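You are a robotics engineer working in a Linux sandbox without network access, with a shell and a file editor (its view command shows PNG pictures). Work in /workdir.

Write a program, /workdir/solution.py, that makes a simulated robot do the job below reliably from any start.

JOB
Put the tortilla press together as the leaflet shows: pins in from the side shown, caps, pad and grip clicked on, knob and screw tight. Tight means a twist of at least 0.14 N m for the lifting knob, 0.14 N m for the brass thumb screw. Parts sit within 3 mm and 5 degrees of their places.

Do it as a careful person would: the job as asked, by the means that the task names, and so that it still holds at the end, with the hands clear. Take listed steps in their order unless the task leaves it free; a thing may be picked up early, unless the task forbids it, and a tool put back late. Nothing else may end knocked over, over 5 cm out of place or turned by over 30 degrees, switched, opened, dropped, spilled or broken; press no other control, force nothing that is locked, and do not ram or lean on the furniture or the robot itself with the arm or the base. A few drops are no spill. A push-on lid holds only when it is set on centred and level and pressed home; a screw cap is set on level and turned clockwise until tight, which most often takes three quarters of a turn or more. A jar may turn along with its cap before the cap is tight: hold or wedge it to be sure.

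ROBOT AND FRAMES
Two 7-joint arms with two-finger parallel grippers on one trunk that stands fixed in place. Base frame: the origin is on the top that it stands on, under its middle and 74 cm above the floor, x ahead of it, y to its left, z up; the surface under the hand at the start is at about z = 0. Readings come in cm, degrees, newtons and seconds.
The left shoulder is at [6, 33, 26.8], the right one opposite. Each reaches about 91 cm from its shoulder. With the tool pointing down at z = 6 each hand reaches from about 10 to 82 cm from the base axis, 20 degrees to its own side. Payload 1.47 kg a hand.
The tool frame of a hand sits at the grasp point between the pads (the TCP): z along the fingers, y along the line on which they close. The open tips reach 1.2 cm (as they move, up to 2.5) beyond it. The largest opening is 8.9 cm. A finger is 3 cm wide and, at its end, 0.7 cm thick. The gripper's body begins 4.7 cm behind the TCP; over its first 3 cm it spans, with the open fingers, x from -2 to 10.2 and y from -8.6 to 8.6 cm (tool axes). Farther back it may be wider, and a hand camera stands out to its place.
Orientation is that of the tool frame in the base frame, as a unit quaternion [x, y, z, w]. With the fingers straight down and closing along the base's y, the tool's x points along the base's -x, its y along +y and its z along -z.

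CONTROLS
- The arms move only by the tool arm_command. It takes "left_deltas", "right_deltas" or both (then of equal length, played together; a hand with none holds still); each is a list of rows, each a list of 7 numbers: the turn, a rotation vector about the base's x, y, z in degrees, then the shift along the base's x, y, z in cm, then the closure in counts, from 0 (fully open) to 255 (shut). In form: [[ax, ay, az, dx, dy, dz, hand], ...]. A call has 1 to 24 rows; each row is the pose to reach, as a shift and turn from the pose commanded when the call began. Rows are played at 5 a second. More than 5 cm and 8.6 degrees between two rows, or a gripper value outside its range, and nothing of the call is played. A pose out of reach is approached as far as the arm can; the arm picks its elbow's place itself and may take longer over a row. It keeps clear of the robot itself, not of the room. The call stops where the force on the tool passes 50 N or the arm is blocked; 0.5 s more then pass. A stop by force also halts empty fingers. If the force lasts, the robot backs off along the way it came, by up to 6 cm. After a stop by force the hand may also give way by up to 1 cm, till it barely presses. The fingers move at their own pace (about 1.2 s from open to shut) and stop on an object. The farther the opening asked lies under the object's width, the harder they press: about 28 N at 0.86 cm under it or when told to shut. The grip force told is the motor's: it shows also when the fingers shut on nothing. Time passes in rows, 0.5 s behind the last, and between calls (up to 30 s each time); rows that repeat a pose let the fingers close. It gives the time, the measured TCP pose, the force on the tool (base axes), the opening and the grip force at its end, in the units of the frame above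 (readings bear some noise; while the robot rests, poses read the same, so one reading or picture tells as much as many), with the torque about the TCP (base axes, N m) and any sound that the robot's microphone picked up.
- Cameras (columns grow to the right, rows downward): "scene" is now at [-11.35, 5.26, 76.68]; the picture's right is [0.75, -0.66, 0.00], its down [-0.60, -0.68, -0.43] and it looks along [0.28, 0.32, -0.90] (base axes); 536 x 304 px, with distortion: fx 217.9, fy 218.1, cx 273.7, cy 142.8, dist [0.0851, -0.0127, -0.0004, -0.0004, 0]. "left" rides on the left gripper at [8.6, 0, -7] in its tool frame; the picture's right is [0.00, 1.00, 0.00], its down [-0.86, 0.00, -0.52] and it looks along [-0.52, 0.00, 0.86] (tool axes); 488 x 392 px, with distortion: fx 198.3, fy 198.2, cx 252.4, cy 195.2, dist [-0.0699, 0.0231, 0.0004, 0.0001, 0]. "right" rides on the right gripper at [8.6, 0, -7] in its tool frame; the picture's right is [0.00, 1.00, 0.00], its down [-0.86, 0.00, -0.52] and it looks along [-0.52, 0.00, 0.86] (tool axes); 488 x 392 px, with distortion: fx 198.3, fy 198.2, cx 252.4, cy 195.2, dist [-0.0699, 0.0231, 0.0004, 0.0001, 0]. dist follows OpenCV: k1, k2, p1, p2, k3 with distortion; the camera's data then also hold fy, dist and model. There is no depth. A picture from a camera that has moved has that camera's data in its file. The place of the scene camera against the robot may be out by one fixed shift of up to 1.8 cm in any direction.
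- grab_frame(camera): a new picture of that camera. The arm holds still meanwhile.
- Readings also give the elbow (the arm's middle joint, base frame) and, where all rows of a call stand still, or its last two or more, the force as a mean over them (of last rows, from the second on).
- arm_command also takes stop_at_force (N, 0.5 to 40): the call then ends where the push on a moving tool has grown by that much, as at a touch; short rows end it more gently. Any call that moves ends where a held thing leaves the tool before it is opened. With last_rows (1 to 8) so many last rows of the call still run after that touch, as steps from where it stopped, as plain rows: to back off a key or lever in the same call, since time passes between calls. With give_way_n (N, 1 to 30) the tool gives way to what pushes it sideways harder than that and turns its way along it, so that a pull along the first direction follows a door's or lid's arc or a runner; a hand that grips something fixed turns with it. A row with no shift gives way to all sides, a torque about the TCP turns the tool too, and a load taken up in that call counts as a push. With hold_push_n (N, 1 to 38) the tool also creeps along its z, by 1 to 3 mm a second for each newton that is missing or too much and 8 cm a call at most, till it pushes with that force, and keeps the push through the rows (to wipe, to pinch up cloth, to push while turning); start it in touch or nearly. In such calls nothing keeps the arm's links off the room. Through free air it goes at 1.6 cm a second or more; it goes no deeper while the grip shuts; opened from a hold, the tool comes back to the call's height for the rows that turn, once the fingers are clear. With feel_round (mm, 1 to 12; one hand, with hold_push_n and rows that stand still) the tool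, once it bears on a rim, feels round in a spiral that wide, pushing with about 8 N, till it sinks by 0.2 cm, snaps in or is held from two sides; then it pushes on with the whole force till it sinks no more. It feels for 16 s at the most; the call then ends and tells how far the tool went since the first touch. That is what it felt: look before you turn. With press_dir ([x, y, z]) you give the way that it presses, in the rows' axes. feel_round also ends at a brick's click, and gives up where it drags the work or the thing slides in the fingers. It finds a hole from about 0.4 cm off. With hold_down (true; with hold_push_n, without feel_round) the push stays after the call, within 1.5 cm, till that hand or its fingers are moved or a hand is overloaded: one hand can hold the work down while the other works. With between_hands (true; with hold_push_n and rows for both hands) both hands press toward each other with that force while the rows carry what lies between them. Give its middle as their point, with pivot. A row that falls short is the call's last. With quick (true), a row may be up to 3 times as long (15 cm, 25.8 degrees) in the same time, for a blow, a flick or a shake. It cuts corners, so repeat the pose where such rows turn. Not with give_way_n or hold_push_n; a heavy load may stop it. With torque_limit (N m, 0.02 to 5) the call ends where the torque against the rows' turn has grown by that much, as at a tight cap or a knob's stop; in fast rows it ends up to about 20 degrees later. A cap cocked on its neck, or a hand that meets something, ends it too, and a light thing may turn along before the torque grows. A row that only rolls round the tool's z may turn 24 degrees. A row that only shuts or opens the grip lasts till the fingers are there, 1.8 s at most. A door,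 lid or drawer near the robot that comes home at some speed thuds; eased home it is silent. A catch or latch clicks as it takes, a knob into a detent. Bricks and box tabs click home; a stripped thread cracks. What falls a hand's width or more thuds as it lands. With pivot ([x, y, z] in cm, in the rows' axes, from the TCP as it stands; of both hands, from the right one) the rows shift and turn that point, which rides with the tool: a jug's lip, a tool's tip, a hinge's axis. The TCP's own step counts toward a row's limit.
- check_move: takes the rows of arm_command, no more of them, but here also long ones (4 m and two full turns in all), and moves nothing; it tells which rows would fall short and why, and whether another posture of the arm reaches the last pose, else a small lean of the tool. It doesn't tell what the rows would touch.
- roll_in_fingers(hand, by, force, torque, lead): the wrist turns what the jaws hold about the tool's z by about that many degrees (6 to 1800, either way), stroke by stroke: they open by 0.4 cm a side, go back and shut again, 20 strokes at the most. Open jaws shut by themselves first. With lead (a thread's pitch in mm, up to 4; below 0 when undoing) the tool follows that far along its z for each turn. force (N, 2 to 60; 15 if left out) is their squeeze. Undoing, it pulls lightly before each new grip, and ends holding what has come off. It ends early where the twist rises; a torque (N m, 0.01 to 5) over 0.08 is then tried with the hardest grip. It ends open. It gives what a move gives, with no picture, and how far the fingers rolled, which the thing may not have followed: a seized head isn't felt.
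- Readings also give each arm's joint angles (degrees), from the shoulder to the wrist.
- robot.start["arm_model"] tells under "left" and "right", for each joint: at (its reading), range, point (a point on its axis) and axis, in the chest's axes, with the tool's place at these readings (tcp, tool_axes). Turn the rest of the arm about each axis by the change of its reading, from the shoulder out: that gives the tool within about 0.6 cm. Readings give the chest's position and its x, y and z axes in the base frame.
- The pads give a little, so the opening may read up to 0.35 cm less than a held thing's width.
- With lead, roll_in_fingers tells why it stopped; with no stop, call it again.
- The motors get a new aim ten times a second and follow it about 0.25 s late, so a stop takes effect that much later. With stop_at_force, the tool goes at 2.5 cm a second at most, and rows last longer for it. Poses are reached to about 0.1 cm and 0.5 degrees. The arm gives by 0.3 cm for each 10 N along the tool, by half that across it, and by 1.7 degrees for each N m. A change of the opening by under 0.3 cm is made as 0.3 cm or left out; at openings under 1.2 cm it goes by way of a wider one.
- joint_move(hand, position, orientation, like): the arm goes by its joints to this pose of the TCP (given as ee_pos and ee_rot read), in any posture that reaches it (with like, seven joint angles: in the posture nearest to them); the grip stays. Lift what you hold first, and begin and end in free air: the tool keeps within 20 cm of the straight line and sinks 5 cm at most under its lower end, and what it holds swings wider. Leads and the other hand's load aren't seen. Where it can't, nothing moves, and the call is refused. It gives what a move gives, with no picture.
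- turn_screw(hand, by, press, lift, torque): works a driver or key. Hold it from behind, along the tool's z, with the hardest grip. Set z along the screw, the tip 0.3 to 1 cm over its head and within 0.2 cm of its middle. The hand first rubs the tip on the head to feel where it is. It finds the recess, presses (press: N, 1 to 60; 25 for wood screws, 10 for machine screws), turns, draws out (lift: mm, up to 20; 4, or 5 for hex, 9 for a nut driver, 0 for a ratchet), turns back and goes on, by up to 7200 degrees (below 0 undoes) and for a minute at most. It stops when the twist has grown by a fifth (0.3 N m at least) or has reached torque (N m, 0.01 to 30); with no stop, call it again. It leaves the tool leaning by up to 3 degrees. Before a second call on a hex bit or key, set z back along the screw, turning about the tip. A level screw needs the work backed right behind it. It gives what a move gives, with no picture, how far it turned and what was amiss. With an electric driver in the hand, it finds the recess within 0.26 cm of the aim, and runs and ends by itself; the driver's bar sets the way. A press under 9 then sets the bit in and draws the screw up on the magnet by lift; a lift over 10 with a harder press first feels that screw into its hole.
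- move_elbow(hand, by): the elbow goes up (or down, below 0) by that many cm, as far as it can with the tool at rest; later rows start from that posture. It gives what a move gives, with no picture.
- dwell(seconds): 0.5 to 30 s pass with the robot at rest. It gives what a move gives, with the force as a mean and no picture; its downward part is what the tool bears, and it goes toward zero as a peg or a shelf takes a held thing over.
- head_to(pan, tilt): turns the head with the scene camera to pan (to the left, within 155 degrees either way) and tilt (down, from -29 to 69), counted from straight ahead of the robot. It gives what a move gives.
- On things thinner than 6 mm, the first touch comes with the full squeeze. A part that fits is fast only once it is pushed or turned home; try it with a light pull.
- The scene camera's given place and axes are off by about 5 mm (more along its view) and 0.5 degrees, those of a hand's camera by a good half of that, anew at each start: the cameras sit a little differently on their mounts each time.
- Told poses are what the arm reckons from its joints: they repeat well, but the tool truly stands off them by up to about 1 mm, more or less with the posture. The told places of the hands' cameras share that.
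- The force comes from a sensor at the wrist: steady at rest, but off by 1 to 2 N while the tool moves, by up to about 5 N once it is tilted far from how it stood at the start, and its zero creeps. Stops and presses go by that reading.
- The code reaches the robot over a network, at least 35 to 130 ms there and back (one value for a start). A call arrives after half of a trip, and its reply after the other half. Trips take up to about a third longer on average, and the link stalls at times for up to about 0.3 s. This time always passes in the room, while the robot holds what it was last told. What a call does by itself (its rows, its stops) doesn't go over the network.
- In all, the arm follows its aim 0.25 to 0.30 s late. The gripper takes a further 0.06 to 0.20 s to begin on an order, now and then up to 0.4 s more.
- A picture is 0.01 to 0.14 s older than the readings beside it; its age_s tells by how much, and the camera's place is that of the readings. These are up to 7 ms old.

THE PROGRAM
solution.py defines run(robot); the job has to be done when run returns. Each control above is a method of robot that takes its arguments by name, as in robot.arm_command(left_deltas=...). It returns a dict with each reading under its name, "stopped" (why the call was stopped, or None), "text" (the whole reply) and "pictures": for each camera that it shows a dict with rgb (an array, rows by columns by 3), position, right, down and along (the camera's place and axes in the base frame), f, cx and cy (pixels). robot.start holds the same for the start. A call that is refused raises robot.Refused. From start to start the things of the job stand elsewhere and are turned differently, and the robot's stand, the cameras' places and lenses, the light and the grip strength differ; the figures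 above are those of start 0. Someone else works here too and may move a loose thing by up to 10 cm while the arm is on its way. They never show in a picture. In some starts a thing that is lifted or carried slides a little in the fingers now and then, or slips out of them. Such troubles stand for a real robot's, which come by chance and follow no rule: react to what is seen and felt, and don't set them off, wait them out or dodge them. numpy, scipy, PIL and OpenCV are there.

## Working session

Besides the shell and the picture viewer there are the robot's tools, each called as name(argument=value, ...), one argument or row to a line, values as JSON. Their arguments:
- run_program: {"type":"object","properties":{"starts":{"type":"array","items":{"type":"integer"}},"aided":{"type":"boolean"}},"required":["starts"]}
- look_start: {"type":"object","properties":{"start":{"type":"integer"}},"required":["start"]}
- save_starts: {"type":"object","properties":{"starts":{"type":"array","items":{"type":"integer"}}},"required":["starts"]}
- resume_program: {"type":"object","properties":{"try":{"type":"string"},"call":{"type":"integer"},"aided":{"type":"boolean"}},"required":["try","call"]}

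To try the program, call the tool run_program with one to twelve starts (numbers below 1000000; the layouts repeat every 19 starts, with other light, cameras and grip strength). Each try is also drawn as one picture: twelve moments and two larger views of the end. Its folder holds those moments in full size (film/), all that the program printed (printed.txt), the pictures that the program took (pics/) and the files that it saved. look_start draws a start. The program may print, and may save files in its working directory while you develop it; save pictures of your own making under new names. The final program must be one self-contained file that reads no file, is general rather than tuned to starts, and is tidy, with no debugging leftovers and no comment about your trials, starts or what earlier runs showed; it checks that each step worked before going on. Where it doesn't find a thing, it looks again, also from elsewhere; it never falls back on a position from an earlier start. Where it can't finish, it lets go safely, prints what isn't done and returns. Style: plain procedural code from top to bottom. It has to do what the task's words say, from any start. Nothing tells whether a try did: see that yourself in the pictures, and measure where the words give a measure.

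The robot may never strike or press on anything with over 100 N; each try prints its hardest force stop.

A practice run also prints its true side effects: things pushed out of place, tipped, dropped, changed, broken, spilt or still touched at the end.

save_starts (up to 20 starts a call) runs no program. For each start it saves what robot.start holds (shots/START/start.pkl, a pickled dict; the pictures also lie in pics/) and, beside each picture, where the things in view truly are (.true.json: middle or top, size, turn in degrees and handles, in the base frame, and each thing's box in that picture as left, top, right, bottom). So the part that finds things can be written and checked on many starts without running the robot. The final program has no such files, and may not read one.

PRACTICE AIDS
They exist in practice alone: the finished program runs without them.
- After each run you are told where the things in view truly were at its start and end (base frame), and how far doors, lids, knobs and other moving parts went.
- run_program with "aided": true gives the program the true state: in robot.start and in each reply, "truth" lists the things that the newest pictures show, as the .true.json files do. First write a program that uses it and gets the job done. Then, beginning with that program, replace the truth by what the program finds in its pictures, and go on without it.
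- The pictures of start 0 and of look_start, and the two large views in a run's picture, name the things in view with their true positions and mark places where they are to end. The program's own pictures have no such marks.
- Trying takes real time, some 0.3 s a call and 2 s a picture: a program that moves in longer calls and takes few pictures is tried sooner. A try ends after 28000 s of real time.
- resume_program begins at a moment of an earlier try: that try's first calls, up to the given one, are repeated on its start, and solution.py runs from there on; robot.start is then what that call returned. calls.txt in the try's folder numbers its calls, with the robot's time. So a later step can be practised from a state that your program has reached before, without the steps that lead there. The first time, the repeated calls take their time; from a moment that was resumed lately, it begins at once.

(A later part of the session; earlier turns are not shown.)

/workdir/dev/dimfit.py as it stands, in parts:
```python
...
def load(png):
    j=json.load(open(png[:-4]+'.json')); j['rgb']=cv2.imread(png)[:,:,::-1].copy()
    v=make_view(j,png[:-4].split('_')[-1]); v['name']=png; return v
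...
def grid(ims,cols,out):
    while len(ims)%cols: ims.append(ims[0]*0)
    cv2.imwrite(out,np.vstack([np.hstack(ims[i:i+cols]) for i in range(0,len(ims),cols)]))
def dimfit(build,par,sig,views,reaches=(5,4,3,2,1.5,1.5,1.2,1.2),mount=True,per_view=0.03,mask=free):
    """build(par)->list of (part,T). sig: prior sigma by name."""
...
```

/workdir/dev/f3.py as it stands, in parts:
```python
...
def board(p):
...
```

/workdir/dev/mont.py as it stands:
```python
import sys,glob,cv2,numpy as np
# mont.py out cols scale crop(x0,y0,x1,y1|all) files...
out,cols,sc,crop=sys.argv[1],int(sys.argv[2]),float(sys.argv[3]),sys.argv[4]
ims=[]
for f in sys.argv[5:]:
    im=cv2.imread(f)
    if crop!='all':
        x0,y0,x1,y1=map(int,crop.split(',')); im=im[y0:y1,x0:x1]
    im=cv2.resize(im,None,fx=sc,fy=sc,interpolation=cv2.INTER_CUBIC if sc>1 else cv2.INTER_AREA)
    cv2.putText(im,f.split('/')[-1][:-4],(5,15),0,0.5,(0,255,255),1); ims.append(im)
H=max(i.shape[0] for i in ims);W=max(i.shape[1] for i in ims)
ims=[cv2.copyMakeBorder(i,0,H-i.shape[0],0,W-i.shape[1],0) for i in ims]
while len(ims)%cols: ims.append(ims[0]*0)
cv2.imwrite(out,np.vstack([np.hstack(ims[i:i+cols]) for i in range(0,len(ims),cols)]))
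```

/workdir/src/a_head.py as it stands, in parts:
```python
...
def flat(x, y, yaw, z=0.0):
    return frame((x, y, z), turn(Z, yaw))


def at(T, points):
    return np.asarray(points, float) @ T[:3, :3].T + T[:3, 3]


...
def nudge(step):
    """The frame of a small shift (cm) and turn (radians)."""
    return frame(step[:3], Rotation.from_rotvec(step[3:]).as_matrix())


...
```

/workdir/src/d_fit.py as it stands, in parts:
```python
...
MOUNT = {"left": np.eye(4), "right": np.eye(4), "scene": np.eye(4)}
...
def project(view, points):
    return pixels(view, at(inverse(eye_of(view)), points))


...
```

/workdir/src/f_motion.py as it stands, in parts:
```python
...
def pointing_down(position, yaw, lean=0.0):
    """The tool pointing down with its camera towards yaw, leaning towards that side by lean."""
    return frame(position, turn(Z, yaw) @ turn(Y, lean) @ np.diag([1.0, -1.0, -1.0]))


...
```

resume_program(
  try="009_start1",
  call=59,
  aided=true,
)

```text
start 1: the program ran to its end; ended at 175 s after 68 calls; force stops 0; side effects: press cap1 is still touched; picture: runs/010_start1/film.png
truly, at the start (base frame, cm): press base middle [30.2, 26.7, 2.4], turned -85.0 degrees; press liner middle [40.3, 49.4, 1.2], turned -92.0 degrees; top plate middle [19.4, 47.5, 1.6], turned 9.0 degrees; press lever middle [28.8, 10.9, 3.3], turned -93.0 degrees; hinge pin middle [18.1, 2.2, 2.1], turned 177.0 degrees; hinge pin middle [23.1, 1.9, 2.1], turned 177.0 degrees; pin cap middle [17.7, -4.9, 1.6], turned 177.0 degrees; pin cap middle [22.7, -5.2, 1.6], turned 177.0 degrees; lever pad middle [47.5, 19.0, 0.7], turned -90.0 degrees; lifting knob middle [48.2, -0.8, 1.5], turned 64.0 degrees; brass thumb screw middle [28.3, -4.5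, 2.1], turned 139.0 degrees; lever grip middle [35.3, 3.8, 1.9], turned -93.0 degrees; press leaflet middle [62.8, 25.3, 13.3], turned -91.0 degrees; rubber pad middle [23.8, 50.5, 0.1], turned -85.0 degrees; sausage slice middle [42.0, -12.7, 1.5], turned -82.0 degrees; parts board middle [29.6, 3.3, 2.6], turned -93.0 degrees
truly, at the end (base frame, cm): press base middle [30.2, 26.9, 2.4], turned -84.0 degrees; press liner middle [30.3, 25.6, 3.4], turned -84.0 degrees; top plate middle [31.7, 27.0, 4.0], turned -84.0 degrees; press lever middle [28.8, 10.3, 3.3], turned -98.0 degrees; hinge pin middle [18.2, 2.1, 2.3], turned -151.0 degrees; hinge pin middle [39.7, 28.6, 3.6], turned -169.0 degrees; pin cap middle [17.9, -4.7, 1.6], turned 176.0 degrees; pin cap middle [40.4, 24.0, 2.7], turned -110.0 degrees; lever pad middle [47.5, 19.0, 0.7], turned -90.0 degrees; lifting knob middle [48.2, -0.8, 1.5], turned 64.0 degrees; brass thumb screw middle [29.9, 2.9, 1.7], turned 120.0 degrees; lever grip middle [35.5, 2.7, 1.9], turned -93.0 degrees; steel pick middle [22.3, -33.0, 5.8], turned -90.0 degrees; press leaflet middle [62.8, 25.3, 13.3], turned -91.0 degrees; steel pick middle [22.3, -37.0, 5.8], turned -90.0 degrees; parts board middle [29.7, 2.1, 2.6], turned -93.0 degrees
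13 -1.9   0.3 ] [-0.03, 0.02, -0.15] None
[1.12 9.62 3.56] [-0.55 -2.05  0.2 ] [-0.03, -0.01, -0.16] None
[1.52 9.59 3.53] [-0.88 -2.31  0.2 ] [-0.08, 0.01, -0.17] None
[1.95 9.59 3.54] [-0.64 -1.94 -0.2 ] [-0.04, 0.02, -0.16] None
[2.22 9.52 3.58] [-3.96 -1.94 -0.6 ] [0.03, 0.02, -0.22] None
[2.71 9.53 3.55] [-1.58 -3.13  1.  ] [-0.05, 0.01, -0.29] None
[3.11 9.54 3.57] [-1.89 -3.2   0.8 ] [-0.08, 0.01, -0.29] None
[3.47 9.53 3.57] [-1.98 -3.09  0.9 ] [-0.07, 0.01, -0.29] None
[3.93 9.52 3.55] [-1.76 -2.91  0.9 ] [-0.06, 0.04, -0.25] None
[4.28 9.51 3.57] [-2.06 -2.88  0.9 ] [-0.05, 0.06, -0.26] None
[4.29 9.55 3.55] [-11.41  -2.76   1.51] [0.02, 0.06, -0.3] None
[([18.1, 2.2, 2.1], 177.0, 90), ([39.8, 27.7, 3.5], -175.0, 90)]
[ 7.9  -6.29  1.6 ] yaw -11.03 z-axis [ 1. -0. -0.] 0.8873239436619719
cap grip t 155.0 [22.71, -6.03, 3.54] F [-1.3, 1.9, 0.6] M [0.04, 0.16, -0.07] gap 2.27 27.7 None []
lifted t 156.2 [22.73, -6.1, 9.66] F [-0.2, 0.1, -0.3] M [0.0, -0.03, 0.0] gap 1.57 27.8 None []
[([17.9, -4.7, 1.6], 176.0, 90), ([22.8, -4.7, 7.0], -121.0, 74)]
[1.78 0.   1.94] yaw -46.46 z-axis [-1. -0. -0.] [1.82 0.12 1.94] yaw -37.80 z-axis [-1. -0. -0.] 0.47540983606557374
[30.36 26.6  -0.02] yaw -84.08 z-axis [0. 0. 1.] 0.6858407079646017
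[4.57 9.6  3.57] [-0.04 -0.4  -0.1 ] [0.01, -0.07, 0.0] None .0, 1.0, 0.0], [0.0, 0.0, 1.0]]
head pan, tilt: [34.4, 60.8]
[4.31 9.6  3.58] [ 0.28 -0.23 -0.4 ] [0.05, -0.03, 0.0] None .0, 1.0, 0.0], [0.0, 0.0, 1.0]]
head pan, tilt: [34.4, 60.8]
[4.11 9.6  3.56] [-0.22 -0.18 -0.7 ] [-0.03, -0.05, 0.0] None .0, 1.0, 0.0], [0.0, 0.0, 1.0]]
head pan, tilt: [34.4, 60.8]
[3.88 9.61 3.5 ] [-0.16 -0.59 -0.3 ] [0.0, -0.1, -0.01] None .0, 1.0, 0.0], [0.0, 0.0, 1.0]]
head pan, tilt: [34.4, 60.8]
[3.79 9.62 3.53] [ 0.06 -0.41 -0.6 ] [0.02, -0.04, 0.0] None .0, 1.0, 0.0], [0.0, 0.0, 1.0]]
head pan, tilt: [34.4, 60.8]
[3.59 9.65 3.48] [ 1.98  0.7  -1.3 ] [-0.07, -0.08, -0.02] None .0, 1.0, 0.0], [0.0, 0.0, 1.0]]
head pan, tilt: [34.4, 60.8]
[3.58 9.65 3.49] [ 6.41  0.75 -3.5 ] [-0.16, -0.07, 0.0] None .0, 1.0, 0.0], [0.0, 0.0, 1.0]]
head pan, tilt: [34.4, 60.8]
[3.32 9.71 3.51] [ 6.03  1.9  -4.3 ] [-0.19, -0.12, -0.03] None  1.0, 0.0], [0.0001, 0.0, 1.0]]
head pan, tilt: [34.4, 60.8]
[3.18 9.7  3.52] [ 7.23  1.87 -2.8 ] [-0.18, -0.12, -0.04] None .0, 1.0, 0.0], [0.0, 0.0, 1.0]]
head pan, tilt: [34.4, 60.8]
[([18.2, 2.1, 2.3], -151.0, 81), ([39.7, 28.6, 3.6], -169.0, 89)] [([17.9, -4.7, 1.6], 176.0, 90), ([40.4, 24.0, 2.7], -110.0, 74)]
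```

```bash
cd /workdir; head -20 runs/010_start1/printed.txt | cut -c1-150; F=($(ls runs/010_start1/pics/*left.png)); echo ${#F[@]}; python3 dev/mont.py v/a.png 4 0.8 0,0,488,330 ${F[@]: -10}
```

```text
[ 6.38 -6.48  2.1 ] yaw -0.62 z-axis [-1.  0.  0.] 0.6690140845070423
pin grip t 100.8 [23.42, 6.47, 3.66] F [-0.5, 0.3, 0.2] M [-0.05, -0.03, 0.0] gap 1.57 27.6 None []
lifted t 102.0 [23.41, 6.45, 9.68] F [-0.1, -0.1, -0.6] M [0.03, -0.02, 0.0] gap 1.57 27.7 None []
[([18.1, 2.2, 2.1], 177.0, 90), ([23.1, 1.8, 8.1], 177.0, 90)]
[9.15 0.   1.52] yaw 119.42 z-axis [-1.  0.  0.] [9.13 0.06 1.52] yaw 121.87 z-axis [-1.   -0.01  0.  ] 0.7816901408450704
[30.44 26.46  0.  ] yaw -83.16 z-axis [-0.  0.  1.] 0.689922480620155
[-3.07  9.64  3.55] [-0.01 -0.1  -0.4 ] [0.01, -0.01, 0.01] None
[-2.95  9.6   3.53] [-0.05 -0.4  -0.4 ] [0.02, -0.06, 0.01] None
[-2.72  9.59  3.6 ] [-0.11 -0.09 -0.4 ] [-0.01, -0.01, -0.01] None
[-2.49  9.59  3.57] [-0.25 -0.37 -0.2 ] [-0.01, -0.07, -0.01] None
[-2.13  9.56  3.55] [ 0.08 -0.21 -0.3 ] [0.01, -0.03, 0.0] None
[-1.66  9.6   3.6 ] [-0.22 -0.98 -0.4 ] [0.0, 0.0, -0.08] None
[-1.28  9.59  3.57] [-0.64 -1.94 -0.2 ] [-0.05, -0.01, -0.14] None
[-0.89  9.57  3.56] [-0.87 -2.21  0.4 ] [-0.06, 0.01, -0.18] None
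[-0.46  9.63  3.56] [-0.97 -2.2   0.1 ] [-0.08, -0.01, -0.15] None
[-0.05  9.6   3.53] [-0.85 -2.01  0.  ] [-0.09, 0.0, -0.15] None
[0.31 9.62 3.6 ] [-0.04 -1.2  -0.4 ] [-0.01, -0.02, -0.09] None
[0.75 9.61 3.58] [-0.13 -1.9   0.3 ] [-0.03, 0.02, -0.15] None
[1.12 9.62 3.56] [-0.55 -2.05  0.2 ] [-0.03, -0.01, -0.16] None
[1.52 9.59 3.53] [-0.88 -2.31  0.2 ] [-0.08, 0.01, -0.17] None
11
```

View /workdir/v/a.png

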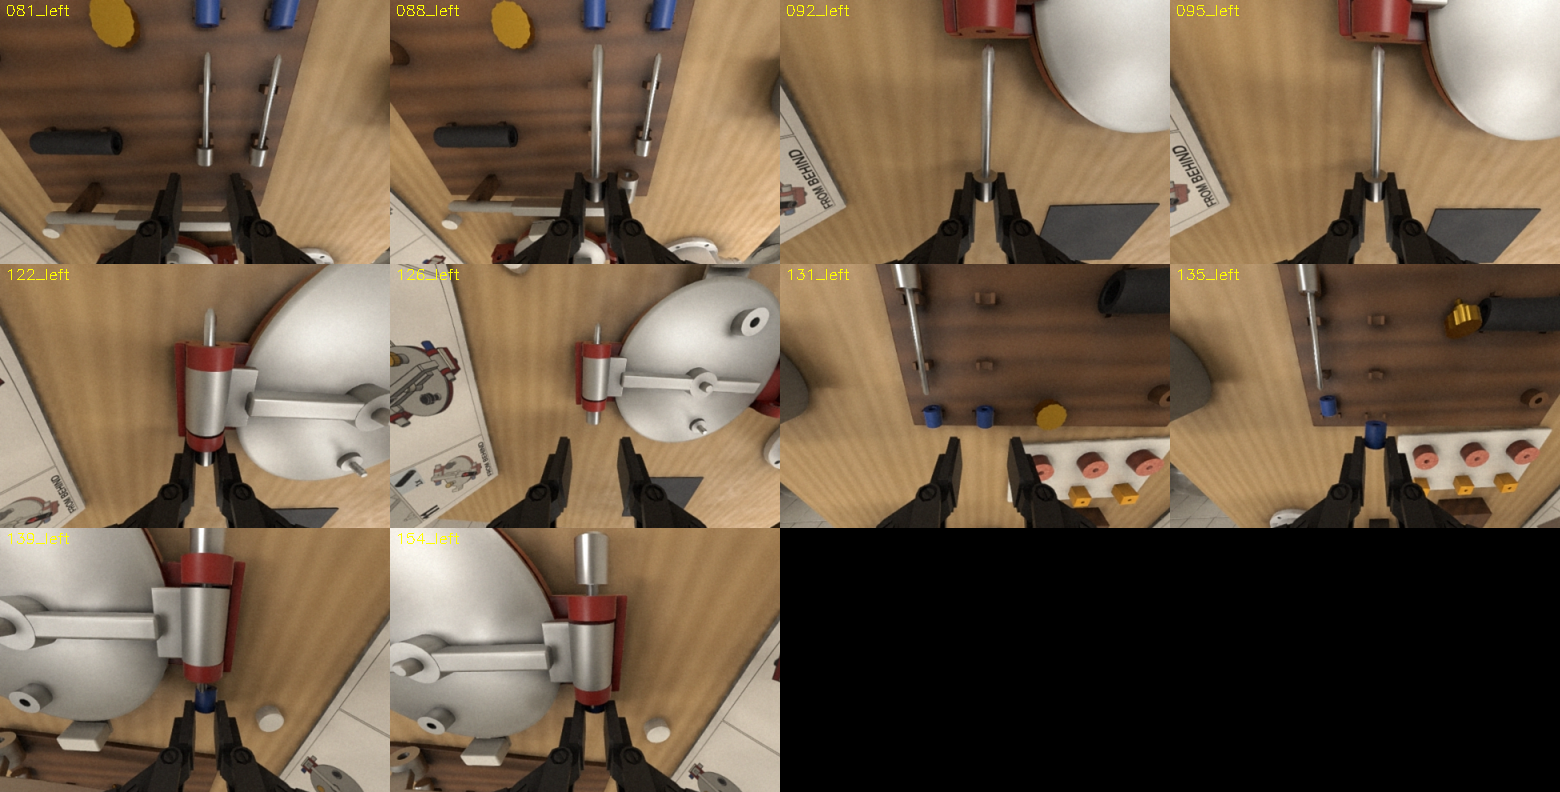

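```bash
cd /workdir
cat > dev/f5.py <<'EOF'
exec(open('/workdir/dev/dimfit.py').read())
V=[load(f) for f in sorted(glob.glob('runs/006_start1/pics/*left.png'))[1:]]
MOUNT['left']=nudge(np.array([-0.21,0.025,0.125,*np.radians([-.17,-.04,-.14])]))
V2=load('runs/010_start1/pics/131_left.png')
D=flat(29.69,3.37,-93.15)
ims=[]
for v,c in ((V[3],(8.8,-6.4,1.2)),(V[7],(8.8,-11.4,1.2)),(V[5],(8.8,-6.4,1.2)),(V[8],(8.8,-6.4,1.2)),(V[10],(-.85,3,1.5)),(V[12],(-.85,8,1.5))):
    u=project(v,at(D,c)); im=cv2.getRectSubPix(v['rgb'][:,:,::-1].copy(),(72,56),tuple(map(float,u)))
    im=cv2.resize(im,None,fx=7,fy=7,interpolation=cv2.INTER_CUBIC); im=(255*(im/255.)**0.6).astype(np.uint8)
    cx,cy=(8.85,round(c[1]+.02,2)-.04) if c[0]>0 else c[:2]
    for z,col in ((.8,(0,255,0)),(1.6,(0,0,255))):
        for dx,dy in [(a,b) for a in (-.5,0,.5) for b in (-1.13,1.13)] if c[0]>0 else [(a,b) for a in (-1.4,1.4) for b in (-.5,0,.5)]:
            p=(project(v,at(D,(cx+dx,cy+dy,z)))-u+[36,28])*7; cv2.circle(im,tuple(int(x) for x in p),2,col,-1)
    ims.append(im)
grid(ims,3,'v/a.png')
EOF
python3 dev/f5.py
```

```text
(no output)
```

View /workdir/v/a.png

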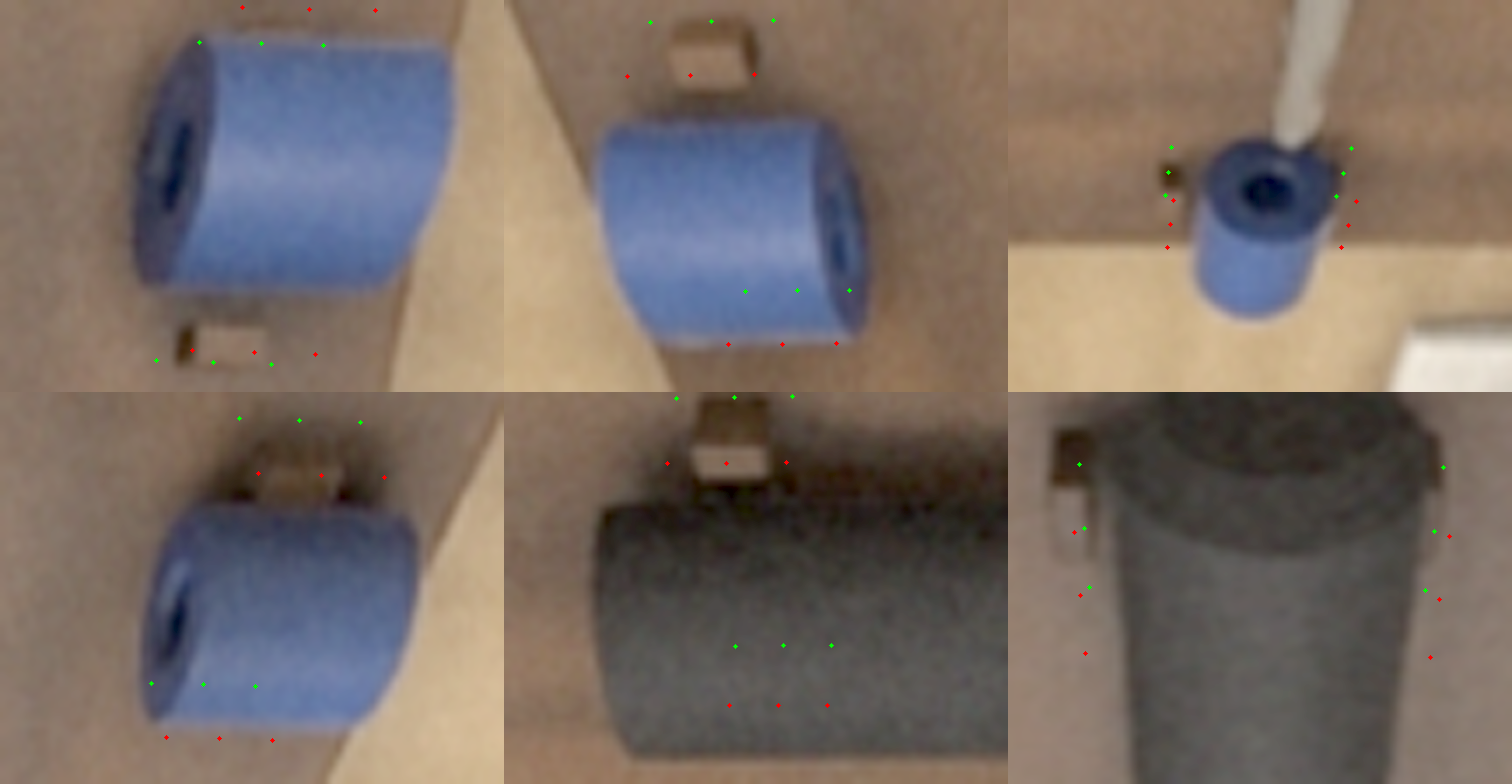

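```bash
cd /workdir; ls -R src dev | head -60; cat dev/mk.sh; cat dev/x.py
```

```text
dev:
cam.py
dimfit.py
e1.py
e2.py
e3.py
f1.py
f2.py
f3.py
f4.py
f5.py
kin.py
lib0.py
mk.sh
mont.py
view.py
x.py

src:
a_head.py
b_shapes.py
c_parts.py
d_fit.py
e_fit.py
f_motion.py
#!/bin/bash
# mk.sh experiment.py : library + experiment -> solution.py
cd /workdir; cat $(ls src/[a-y]_*.py) dev/x.py $1 > solution.py; python3 -c "import ast;ast.parse(open('solution.py').read())"; date
import pickle, time
np.set_printoptions(precision=2, suppress=True, linewidth=200)
def say(tag,hand='left'):
    print(tag,'t',NOW['clock'],NOW[hand+'_ee_pos'],'F',NOW[hand+'_force'],'M',NOW[hand+'_moment'],'gap',gap(hand),NOW[hand+'_gripper_force'],NOW['stopped'],[l for l in NOW['text'].split('\n') if not l.startswith(('left','right','chest','head','clock'))])
def truth(name):
    ts=[t for t in (NOW.get('truth') or []) if t['name']==name]
    return [(t['centre'],t['yaw'],t['tilt']) for t in ts]
def pose_str(T): return '%s yaw %.2f z-axis %s'%(T[:3,3],heading(T[:3,0]),np.round(T[:3,2],3))
def probe(hand,vec,n,step=0.1,limit=25,tag='probe'):
    for i in range(n):
        s=shift(hand,vec,step); say(tag,hand)
        if s or np.linalg.norm(force(hand))>limit: break
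def overlay(v,things,name,sc=3):
    im=cv2.resize(v['rgb'][:,:,::-1],None,fx=sc,fy=sc,interpolation=cv2.INTER_CUBIC)
    for i,(part,T) in enumerate(things):
        _,uv,_=seen_edges(v,part,T,hands_in(v)+things[:i]+things[i+1:])
        for u in uv: cv2.circle(im,tuple(int(round(x*16)) for x in (u+.5)*sc-.5),10,(0,255,0),-1,cv2.LINE_AA,4)
    cv2.imwrite(name,im)
```

```bash
cd /workdir; cat src/a_head.py src/b_shapes.py src/c_parts.py
```

```text
"""Assembles the tortilla press in the order of its leaflet. Lengths are in cm, angles in degrees."""
import cv2
import numpy as np
from scipy.spatial.transform import Rotation

X, Y, Z = np.eye(3)


# ---------------------------------------------------------------- geometry

def unit(v):
    v = np.asarray(v, float)
    return v / (np.linalg.norm(v, axis=-1, keepdims=True) + 1e-12)


def turn(axis, degrees):
    return Rotation.from_rotvec(unit(axis) * np.radians(degrees)).as_matrix()


def frame(position=(0, 0, 0), axes=np.eye(3)):
    T = np.eye(4)
    T[:3, :3], T[:3, 3] = axes, position
    return T


def flat(x, y, yaw, z=0.0):
    return frame((x, y, z), turn(Z, yaw))


def at(T, points):
    return np.asarray(points, float) @ T[:3, :3].T + T[:3, 3]


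def inverse(T):
    return frame(-T[:3, :3].T @ T[:3, 3], T[:3, :3].T)


def nudge(step):
    """The frame of a small shift (cm) and turn (radians)."""
    return frame(step[:3], Rotation.from_rotvec(step[3:]).as_matrix())


def heading(v):
    return float(np.degrees(np.arctan2(v[1], v[0])))


def wrap(degrees):
    return (degrees + 180.0) % 360.0 - 180.0


def angle(a, b):
    return float(np.degrees(np.arccos(np.clip(unit(a) @ unit(b), -1, 1))))


def rotation_between(A, B):
    return np.degrees(Rotation.from_matrix(B[:3, :3] @ A[:3, :3].T).as_rotvec())


def axes_about(z, x=None):
    """Axes with the given z, and x as near to the given one as it can be."""
    z = unit(z)
    x = np.eye(3)[np.argmin(abs(z))] if x is None else np.asarray(x, float)
    x = unit(x - z * (x @ z))
    return np.column_stack([x, np.cross(z, x), z])


# ---------------------------------------------------------------- shapes
# A part is a list of convex pieces. Each has sharp edges (points with their directions), planes that
# bound it, for hiding what lies behind, and, if it is round, the data for its outline.

SPACING = 0.2


def line(a, b):
    a, b = np.array(a, float), np.array(b, float)
    n = max(2, int(np.linalg.norm(b - a) / SPACING + 0.37))
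    return {"points": a + np.outer((np.arange(n) + 0.5) / n, b - a), "along": np.tile(unit(b - a), (n, 1))}


def ring(centre, normal, radius, first=0.0, last=360.0):
    u, v, _ = axes_about(normal).T
    n = int(np.clip(np.radians(last - first) * radius / SPACING + 0.37, 14, 150))
    t = np.radians(first + (last - first) * (np.arange(n) + 0.5) / n)[:, None]
    return {"points": np.array(centre, float) + radius * (np.cos(t) * u + np.sin(t) * v),
            "along": np.cos(t) * v - np.sin(t) * u}


def joined(edges, **more):
    return {"points": np.vstack([np.zeros((0, 3))] + [e["points"] for e in edges]),
            "along": np.vstack([np.zeros((0, 3))] + [e["along"] for e in edges]), **more}


def prism(section, x0, x1, edges=True):
    """A convex anticlockwise section in y and z, drawn out along x."""
    lines, planes = [], [[1, 0, 0, x1], [-1, 0, 0, -x0]]
    for a, b in zip(section, section[1:] + section[:1]):
        normal = unit([0, b[1] - a[1], a[0] - b[0]])
        planes.append([*normal, normal[1:] @ a])
        lines += [line((x0, *a), (x1, *a)), line((x0, *a), (x0, *b)), line((x1, *a), (x1, *b))]
    return joined(lines if edges else [], planes=np.array(planes, float))


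def block(x0, x1, y0, y1, z0, z1, edges=True):
    return prism([(y0, z0), (y1, z0), (y1, z1), (y0, z1)], min(x0, x1), max(x0, x1), edges)


def rod(a, b, ra, rb=None, ends=(True, True)):
    a, b, rb = np.array(a, float), np.array(b, float), ra if rb is None else rb
    u, v, w = axes_about(b - a).T
    sides = 32 if ra > 3 else 12
    t = np.linspace(0, 2 * np.pi, sides, endpoint=False)[:, None]
    out = np.cos(t) * u + np.sin(t) * v
    normals = unit(out + w * (ra - rb) / np.linalg.norm(b - a))
    planes = np.c_[normals, np.sum(normals * (a + out * ra * np.cos(np.pi / sides)), axis=1)]
    planes = np.vstack([planes, [*w, w @ b], [*-w, -w @ a]])
    rims = [ring(c, w, r) for c, r, wanted in zip((a, b), (ra, rb), ends) if wanted]
    return joined(rims, planes=planes, round=(a, b, ra, rb))


def upright(x, y, z0, z1, r0, r1=None, ends=(True, True)):
    return rod((x, y, z0), (x, y, z1), r0, r1, ends)


def edges_from(part, eye):
    """The sharp edges of a part, and the outlines of its round pieces as seen from the eye."""
    edges = list(part)
    for piece in part:
        if "round" in piece:
            a, b, ra, rb = piece["round"]
            u, v, w = axes_about(b - a, eye - a).T
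            lean = (ra - rb) / np.linalg.norm(b - a)
            c = np.clip((ra - lean * (eye - a) @ w) / max((eye - a) @ u, 1e-6), -1, 1)
            for side in (-1, 1):
                out = c * u + side * np.sqrt(1 - c * c) * v
                edges.append(line(a + ra * out, b + rb * out))
    edges = joined(edges)
    return edges["points"], edges["along"]


def hidden_by(part, eye, points):
    hidden = np.zeros(len(points), bool)
    for piece in part:
        if "planes" in piece:
            normals, limits = piece["planes"][:, :3], piece["planes"][:, 3] - 0.025
            rate = (eye - points) @ normals.T
            cut = (limits - points @ normals.T) / np.where(abs(rate) < 1e-9, 1e-9, rate)
            enter = np.where(rate <= -1e-9, cut, 0).max(axis=1)
            leave = np.where(rate > -1e-9, cut, 1).min(axis=1)
            hidden |= np.maximum(enter, 0) < leave
    return hidden


# ---------------------------------------------------------------- the parts
# The press has its origin under the middle of the base; y points to the plate's hinge, x to the liner's tab.
# Round parts have their origin at the end that goes on first, and z pointing away from it.

HINGE_Y, HINGE_Z, LUG_X = 9.6, 3.6, 2.9
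BOARD_TOP = 0.8


def base_shape():
    part = [upright(0, 0, 0.5, 2.15, 7.8, ends=(True, False)), ring((0, 0, 2.56), Z, 7.8, 14, 346),
            ring((0, 0, 2.56), Z, 7.13, 14, 346)]
    for end in (-1, 1):
        top, half = (3.33, LUG_X) if end > 0 else (3.44, 2.73)
        part += [block(-LUG_X, LUG_X, *sorted((end * 7.0, end * 11.4)), 0.5, 2.4, edges=False),
                 block(-LUG_X, LUG_X, *sorted((end * 10.85, end * 11.4)), 2.3, 3.33, edges=False),
                 line((-half, end * 11.4, top), (half, end * 11.4, top)),
                 line((-half, end * 10.85, top), (half, end * 10.85, top)),
                 line((-LUG_X, end * 11.4, 0.5), (LUG_X, end * 11.4, 0.5))]
        for side in (-1, 1):
            inner, outer, y = side * 1.89, side * 2.89, end * HINGE_Y
            part += [line((side * half, end * 11.4, top), (side * half, end * 10.85, top)),
                     line((outer, end * 11.4, 0.5), (outer, end * 11.4, 3.33)),
                     line((outer, end * 7.3, 0.5), (outer, end * 11.4, 0.5)),
                     line((outer, end * 7.3, 2.4), (outer, end * 8.4, 2.4)),
                     line((outer, end * 8.4, 2.4), (inner, end * 8.4, 2.4)),
                     rod((inner, y, HINGE_Z), (outer, y, HINGE_Z), 1.18, ends=(False, False)),
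                     block(inner, outer, y - 1.18, y + 1.18, 2.3, HINGE_Z, edges=False)]
            for x in (inner, outer):
                part += [ring((x, y, HINGE_Z), X, 1.18, 0, 180), ring((x, y, HINGE_Z), X, 0.44),
                         line((x, end * 8.42, 2.4), (x, end * 8.42, HINGE_Z))]
    return part


def barrel(y, z):
    return [rod((-1.8, y, z), (1.8, y, z), 1.19), ring((-1.8, y, z), X, 0.43), ring((1.8, y, z), X, 0.43)]


def bore(z, radius):
    return ring((0, 0, z), Z, radius)


SHAPES = {
    "base": base_shape(),
    "liner": [upright(0, 0, 0, 0.35, 7.0, ends=(False, False)), ring((0, 0, 0.35), Z, 7.0, 13.5, 346.5),
              line((6.85, 1.6, 0.35), (8.6, 1.6, 0.35)), line((6.85, -1.6, 0.35), (8.6, -1.6, 0.35)),
              block(8.62, 9.98, -1.6, 1.6, 0, 2.4)],
    "plate": [upright(0, 0, 0, 0.58, 7.8, ends=(False, True)), block(-0.55, 0.55, -5.45, 7.4, 0.55, 2.07),
              upright(0, 0, 0.58, 2.16, 1.2), upright(0, 0, 2.16, 3.05, 0.37),
              upright(-5, -2.2, 0.58, 1.12, 0.79), upright(-5, -2.2, 1.12, 2.26, 0.24),
              upright(5, -2.2, 0.58, 1.85, 0.9), ring((5, -2.2, 1.85), Z, 0.3),
              block(-1.8, 1.8, 7.0, 9.2, 0.2, 1.28)] + barrel(HINGE_Y, 1.1),
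    "lever": [prism([(2.37, 2.62), (12.5, 2.62), (12.5, 3.87), (1.13, 3.87)], -0.68, 0.68),
              prism([(-0.45, 0.8), (1.03, 0.8), (2.37, 2.62), (1.13, 3.87)], -0.68, 0.68),
              rod((0, 12.5, 3.25), (0, 19.36, 3.25), 0.59, ends=(False, False)),
              rod((0, 19.36, 3.25), (0, 19.65, 3.25), 0.59, 0.4, ends=(False, True))] + barrel(0, 0),
    "pin": [upright(0, 0, 0, 0.35, 0.08, 0.27, ends=(True, False)), upright(0, 0, 0.35, 7.3, 0.27, ends=(False, False)),
            upright(0, 0, 7.3, 9.1, 0.78)],
    "cap": [upright(0, 0, 0, 1.78, 0.79), bore(0, 0.36)],
    "grip": [upright(0, 0, 0, 7.5, 1.09), upright(0, 0, 7.5, 7.8, 1.09, 0.82, ends=(False, True)), bore(0, 0.73)],
    "pad": [upright(0, 0, 0, 1.25, 1.2), upright(0, 0, 1.25, 1.4, 1.2, 1.05, ends=(False, True)), bore(0, 0.45)],
    "knob": [upright(0, 0, 0, 1.5, 0.75), upright(0, 0, 1.5, 2.65, 1.38), upright(0, 0, 2.65, 2.9, 1.38, 1.15, ends=(False, True)),
             bore(0, 0.3)],
    "screw": [upright(0, 0, 0, 1.2, 0.25), upright(0, 0, 1.2, 2.6, 1.22)],
    "board": [block(-10.5, 10.5, -14, 14, 0, BOARD_TOP)],
}


def finger_shapes(opening):
    """The pads, with their edges, and the rest of the gripper as far as it hides things."""
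    tip, part = tip_reach(opening), []
    for side in (-1, 1):
        y = side * opening / 2
        part += [block(-1.5, 1.5, *sorted((y, y + side * 0.72)), tip - 3.7, tip),
                 block(-1.2, 1.2, *sorted((y + side * 0.3, y + side * 1.4)), tip - 5.0, tip - 1.6, edges=False),
                 block(-1.8, 1.8, *sorted((y + side * 0.1, y + side * 2.2)), -5.0, tip - 3.4, edges=False),
                 block(-1.8, 1.8, *sorted((y + side * 0.5, y + side * 5.0)), -7.0, -2.9, edges=False)]
    return part + [block(-2.3, 2.3, -5.5, 5.5, -16, -4.5, edges=False)]
```

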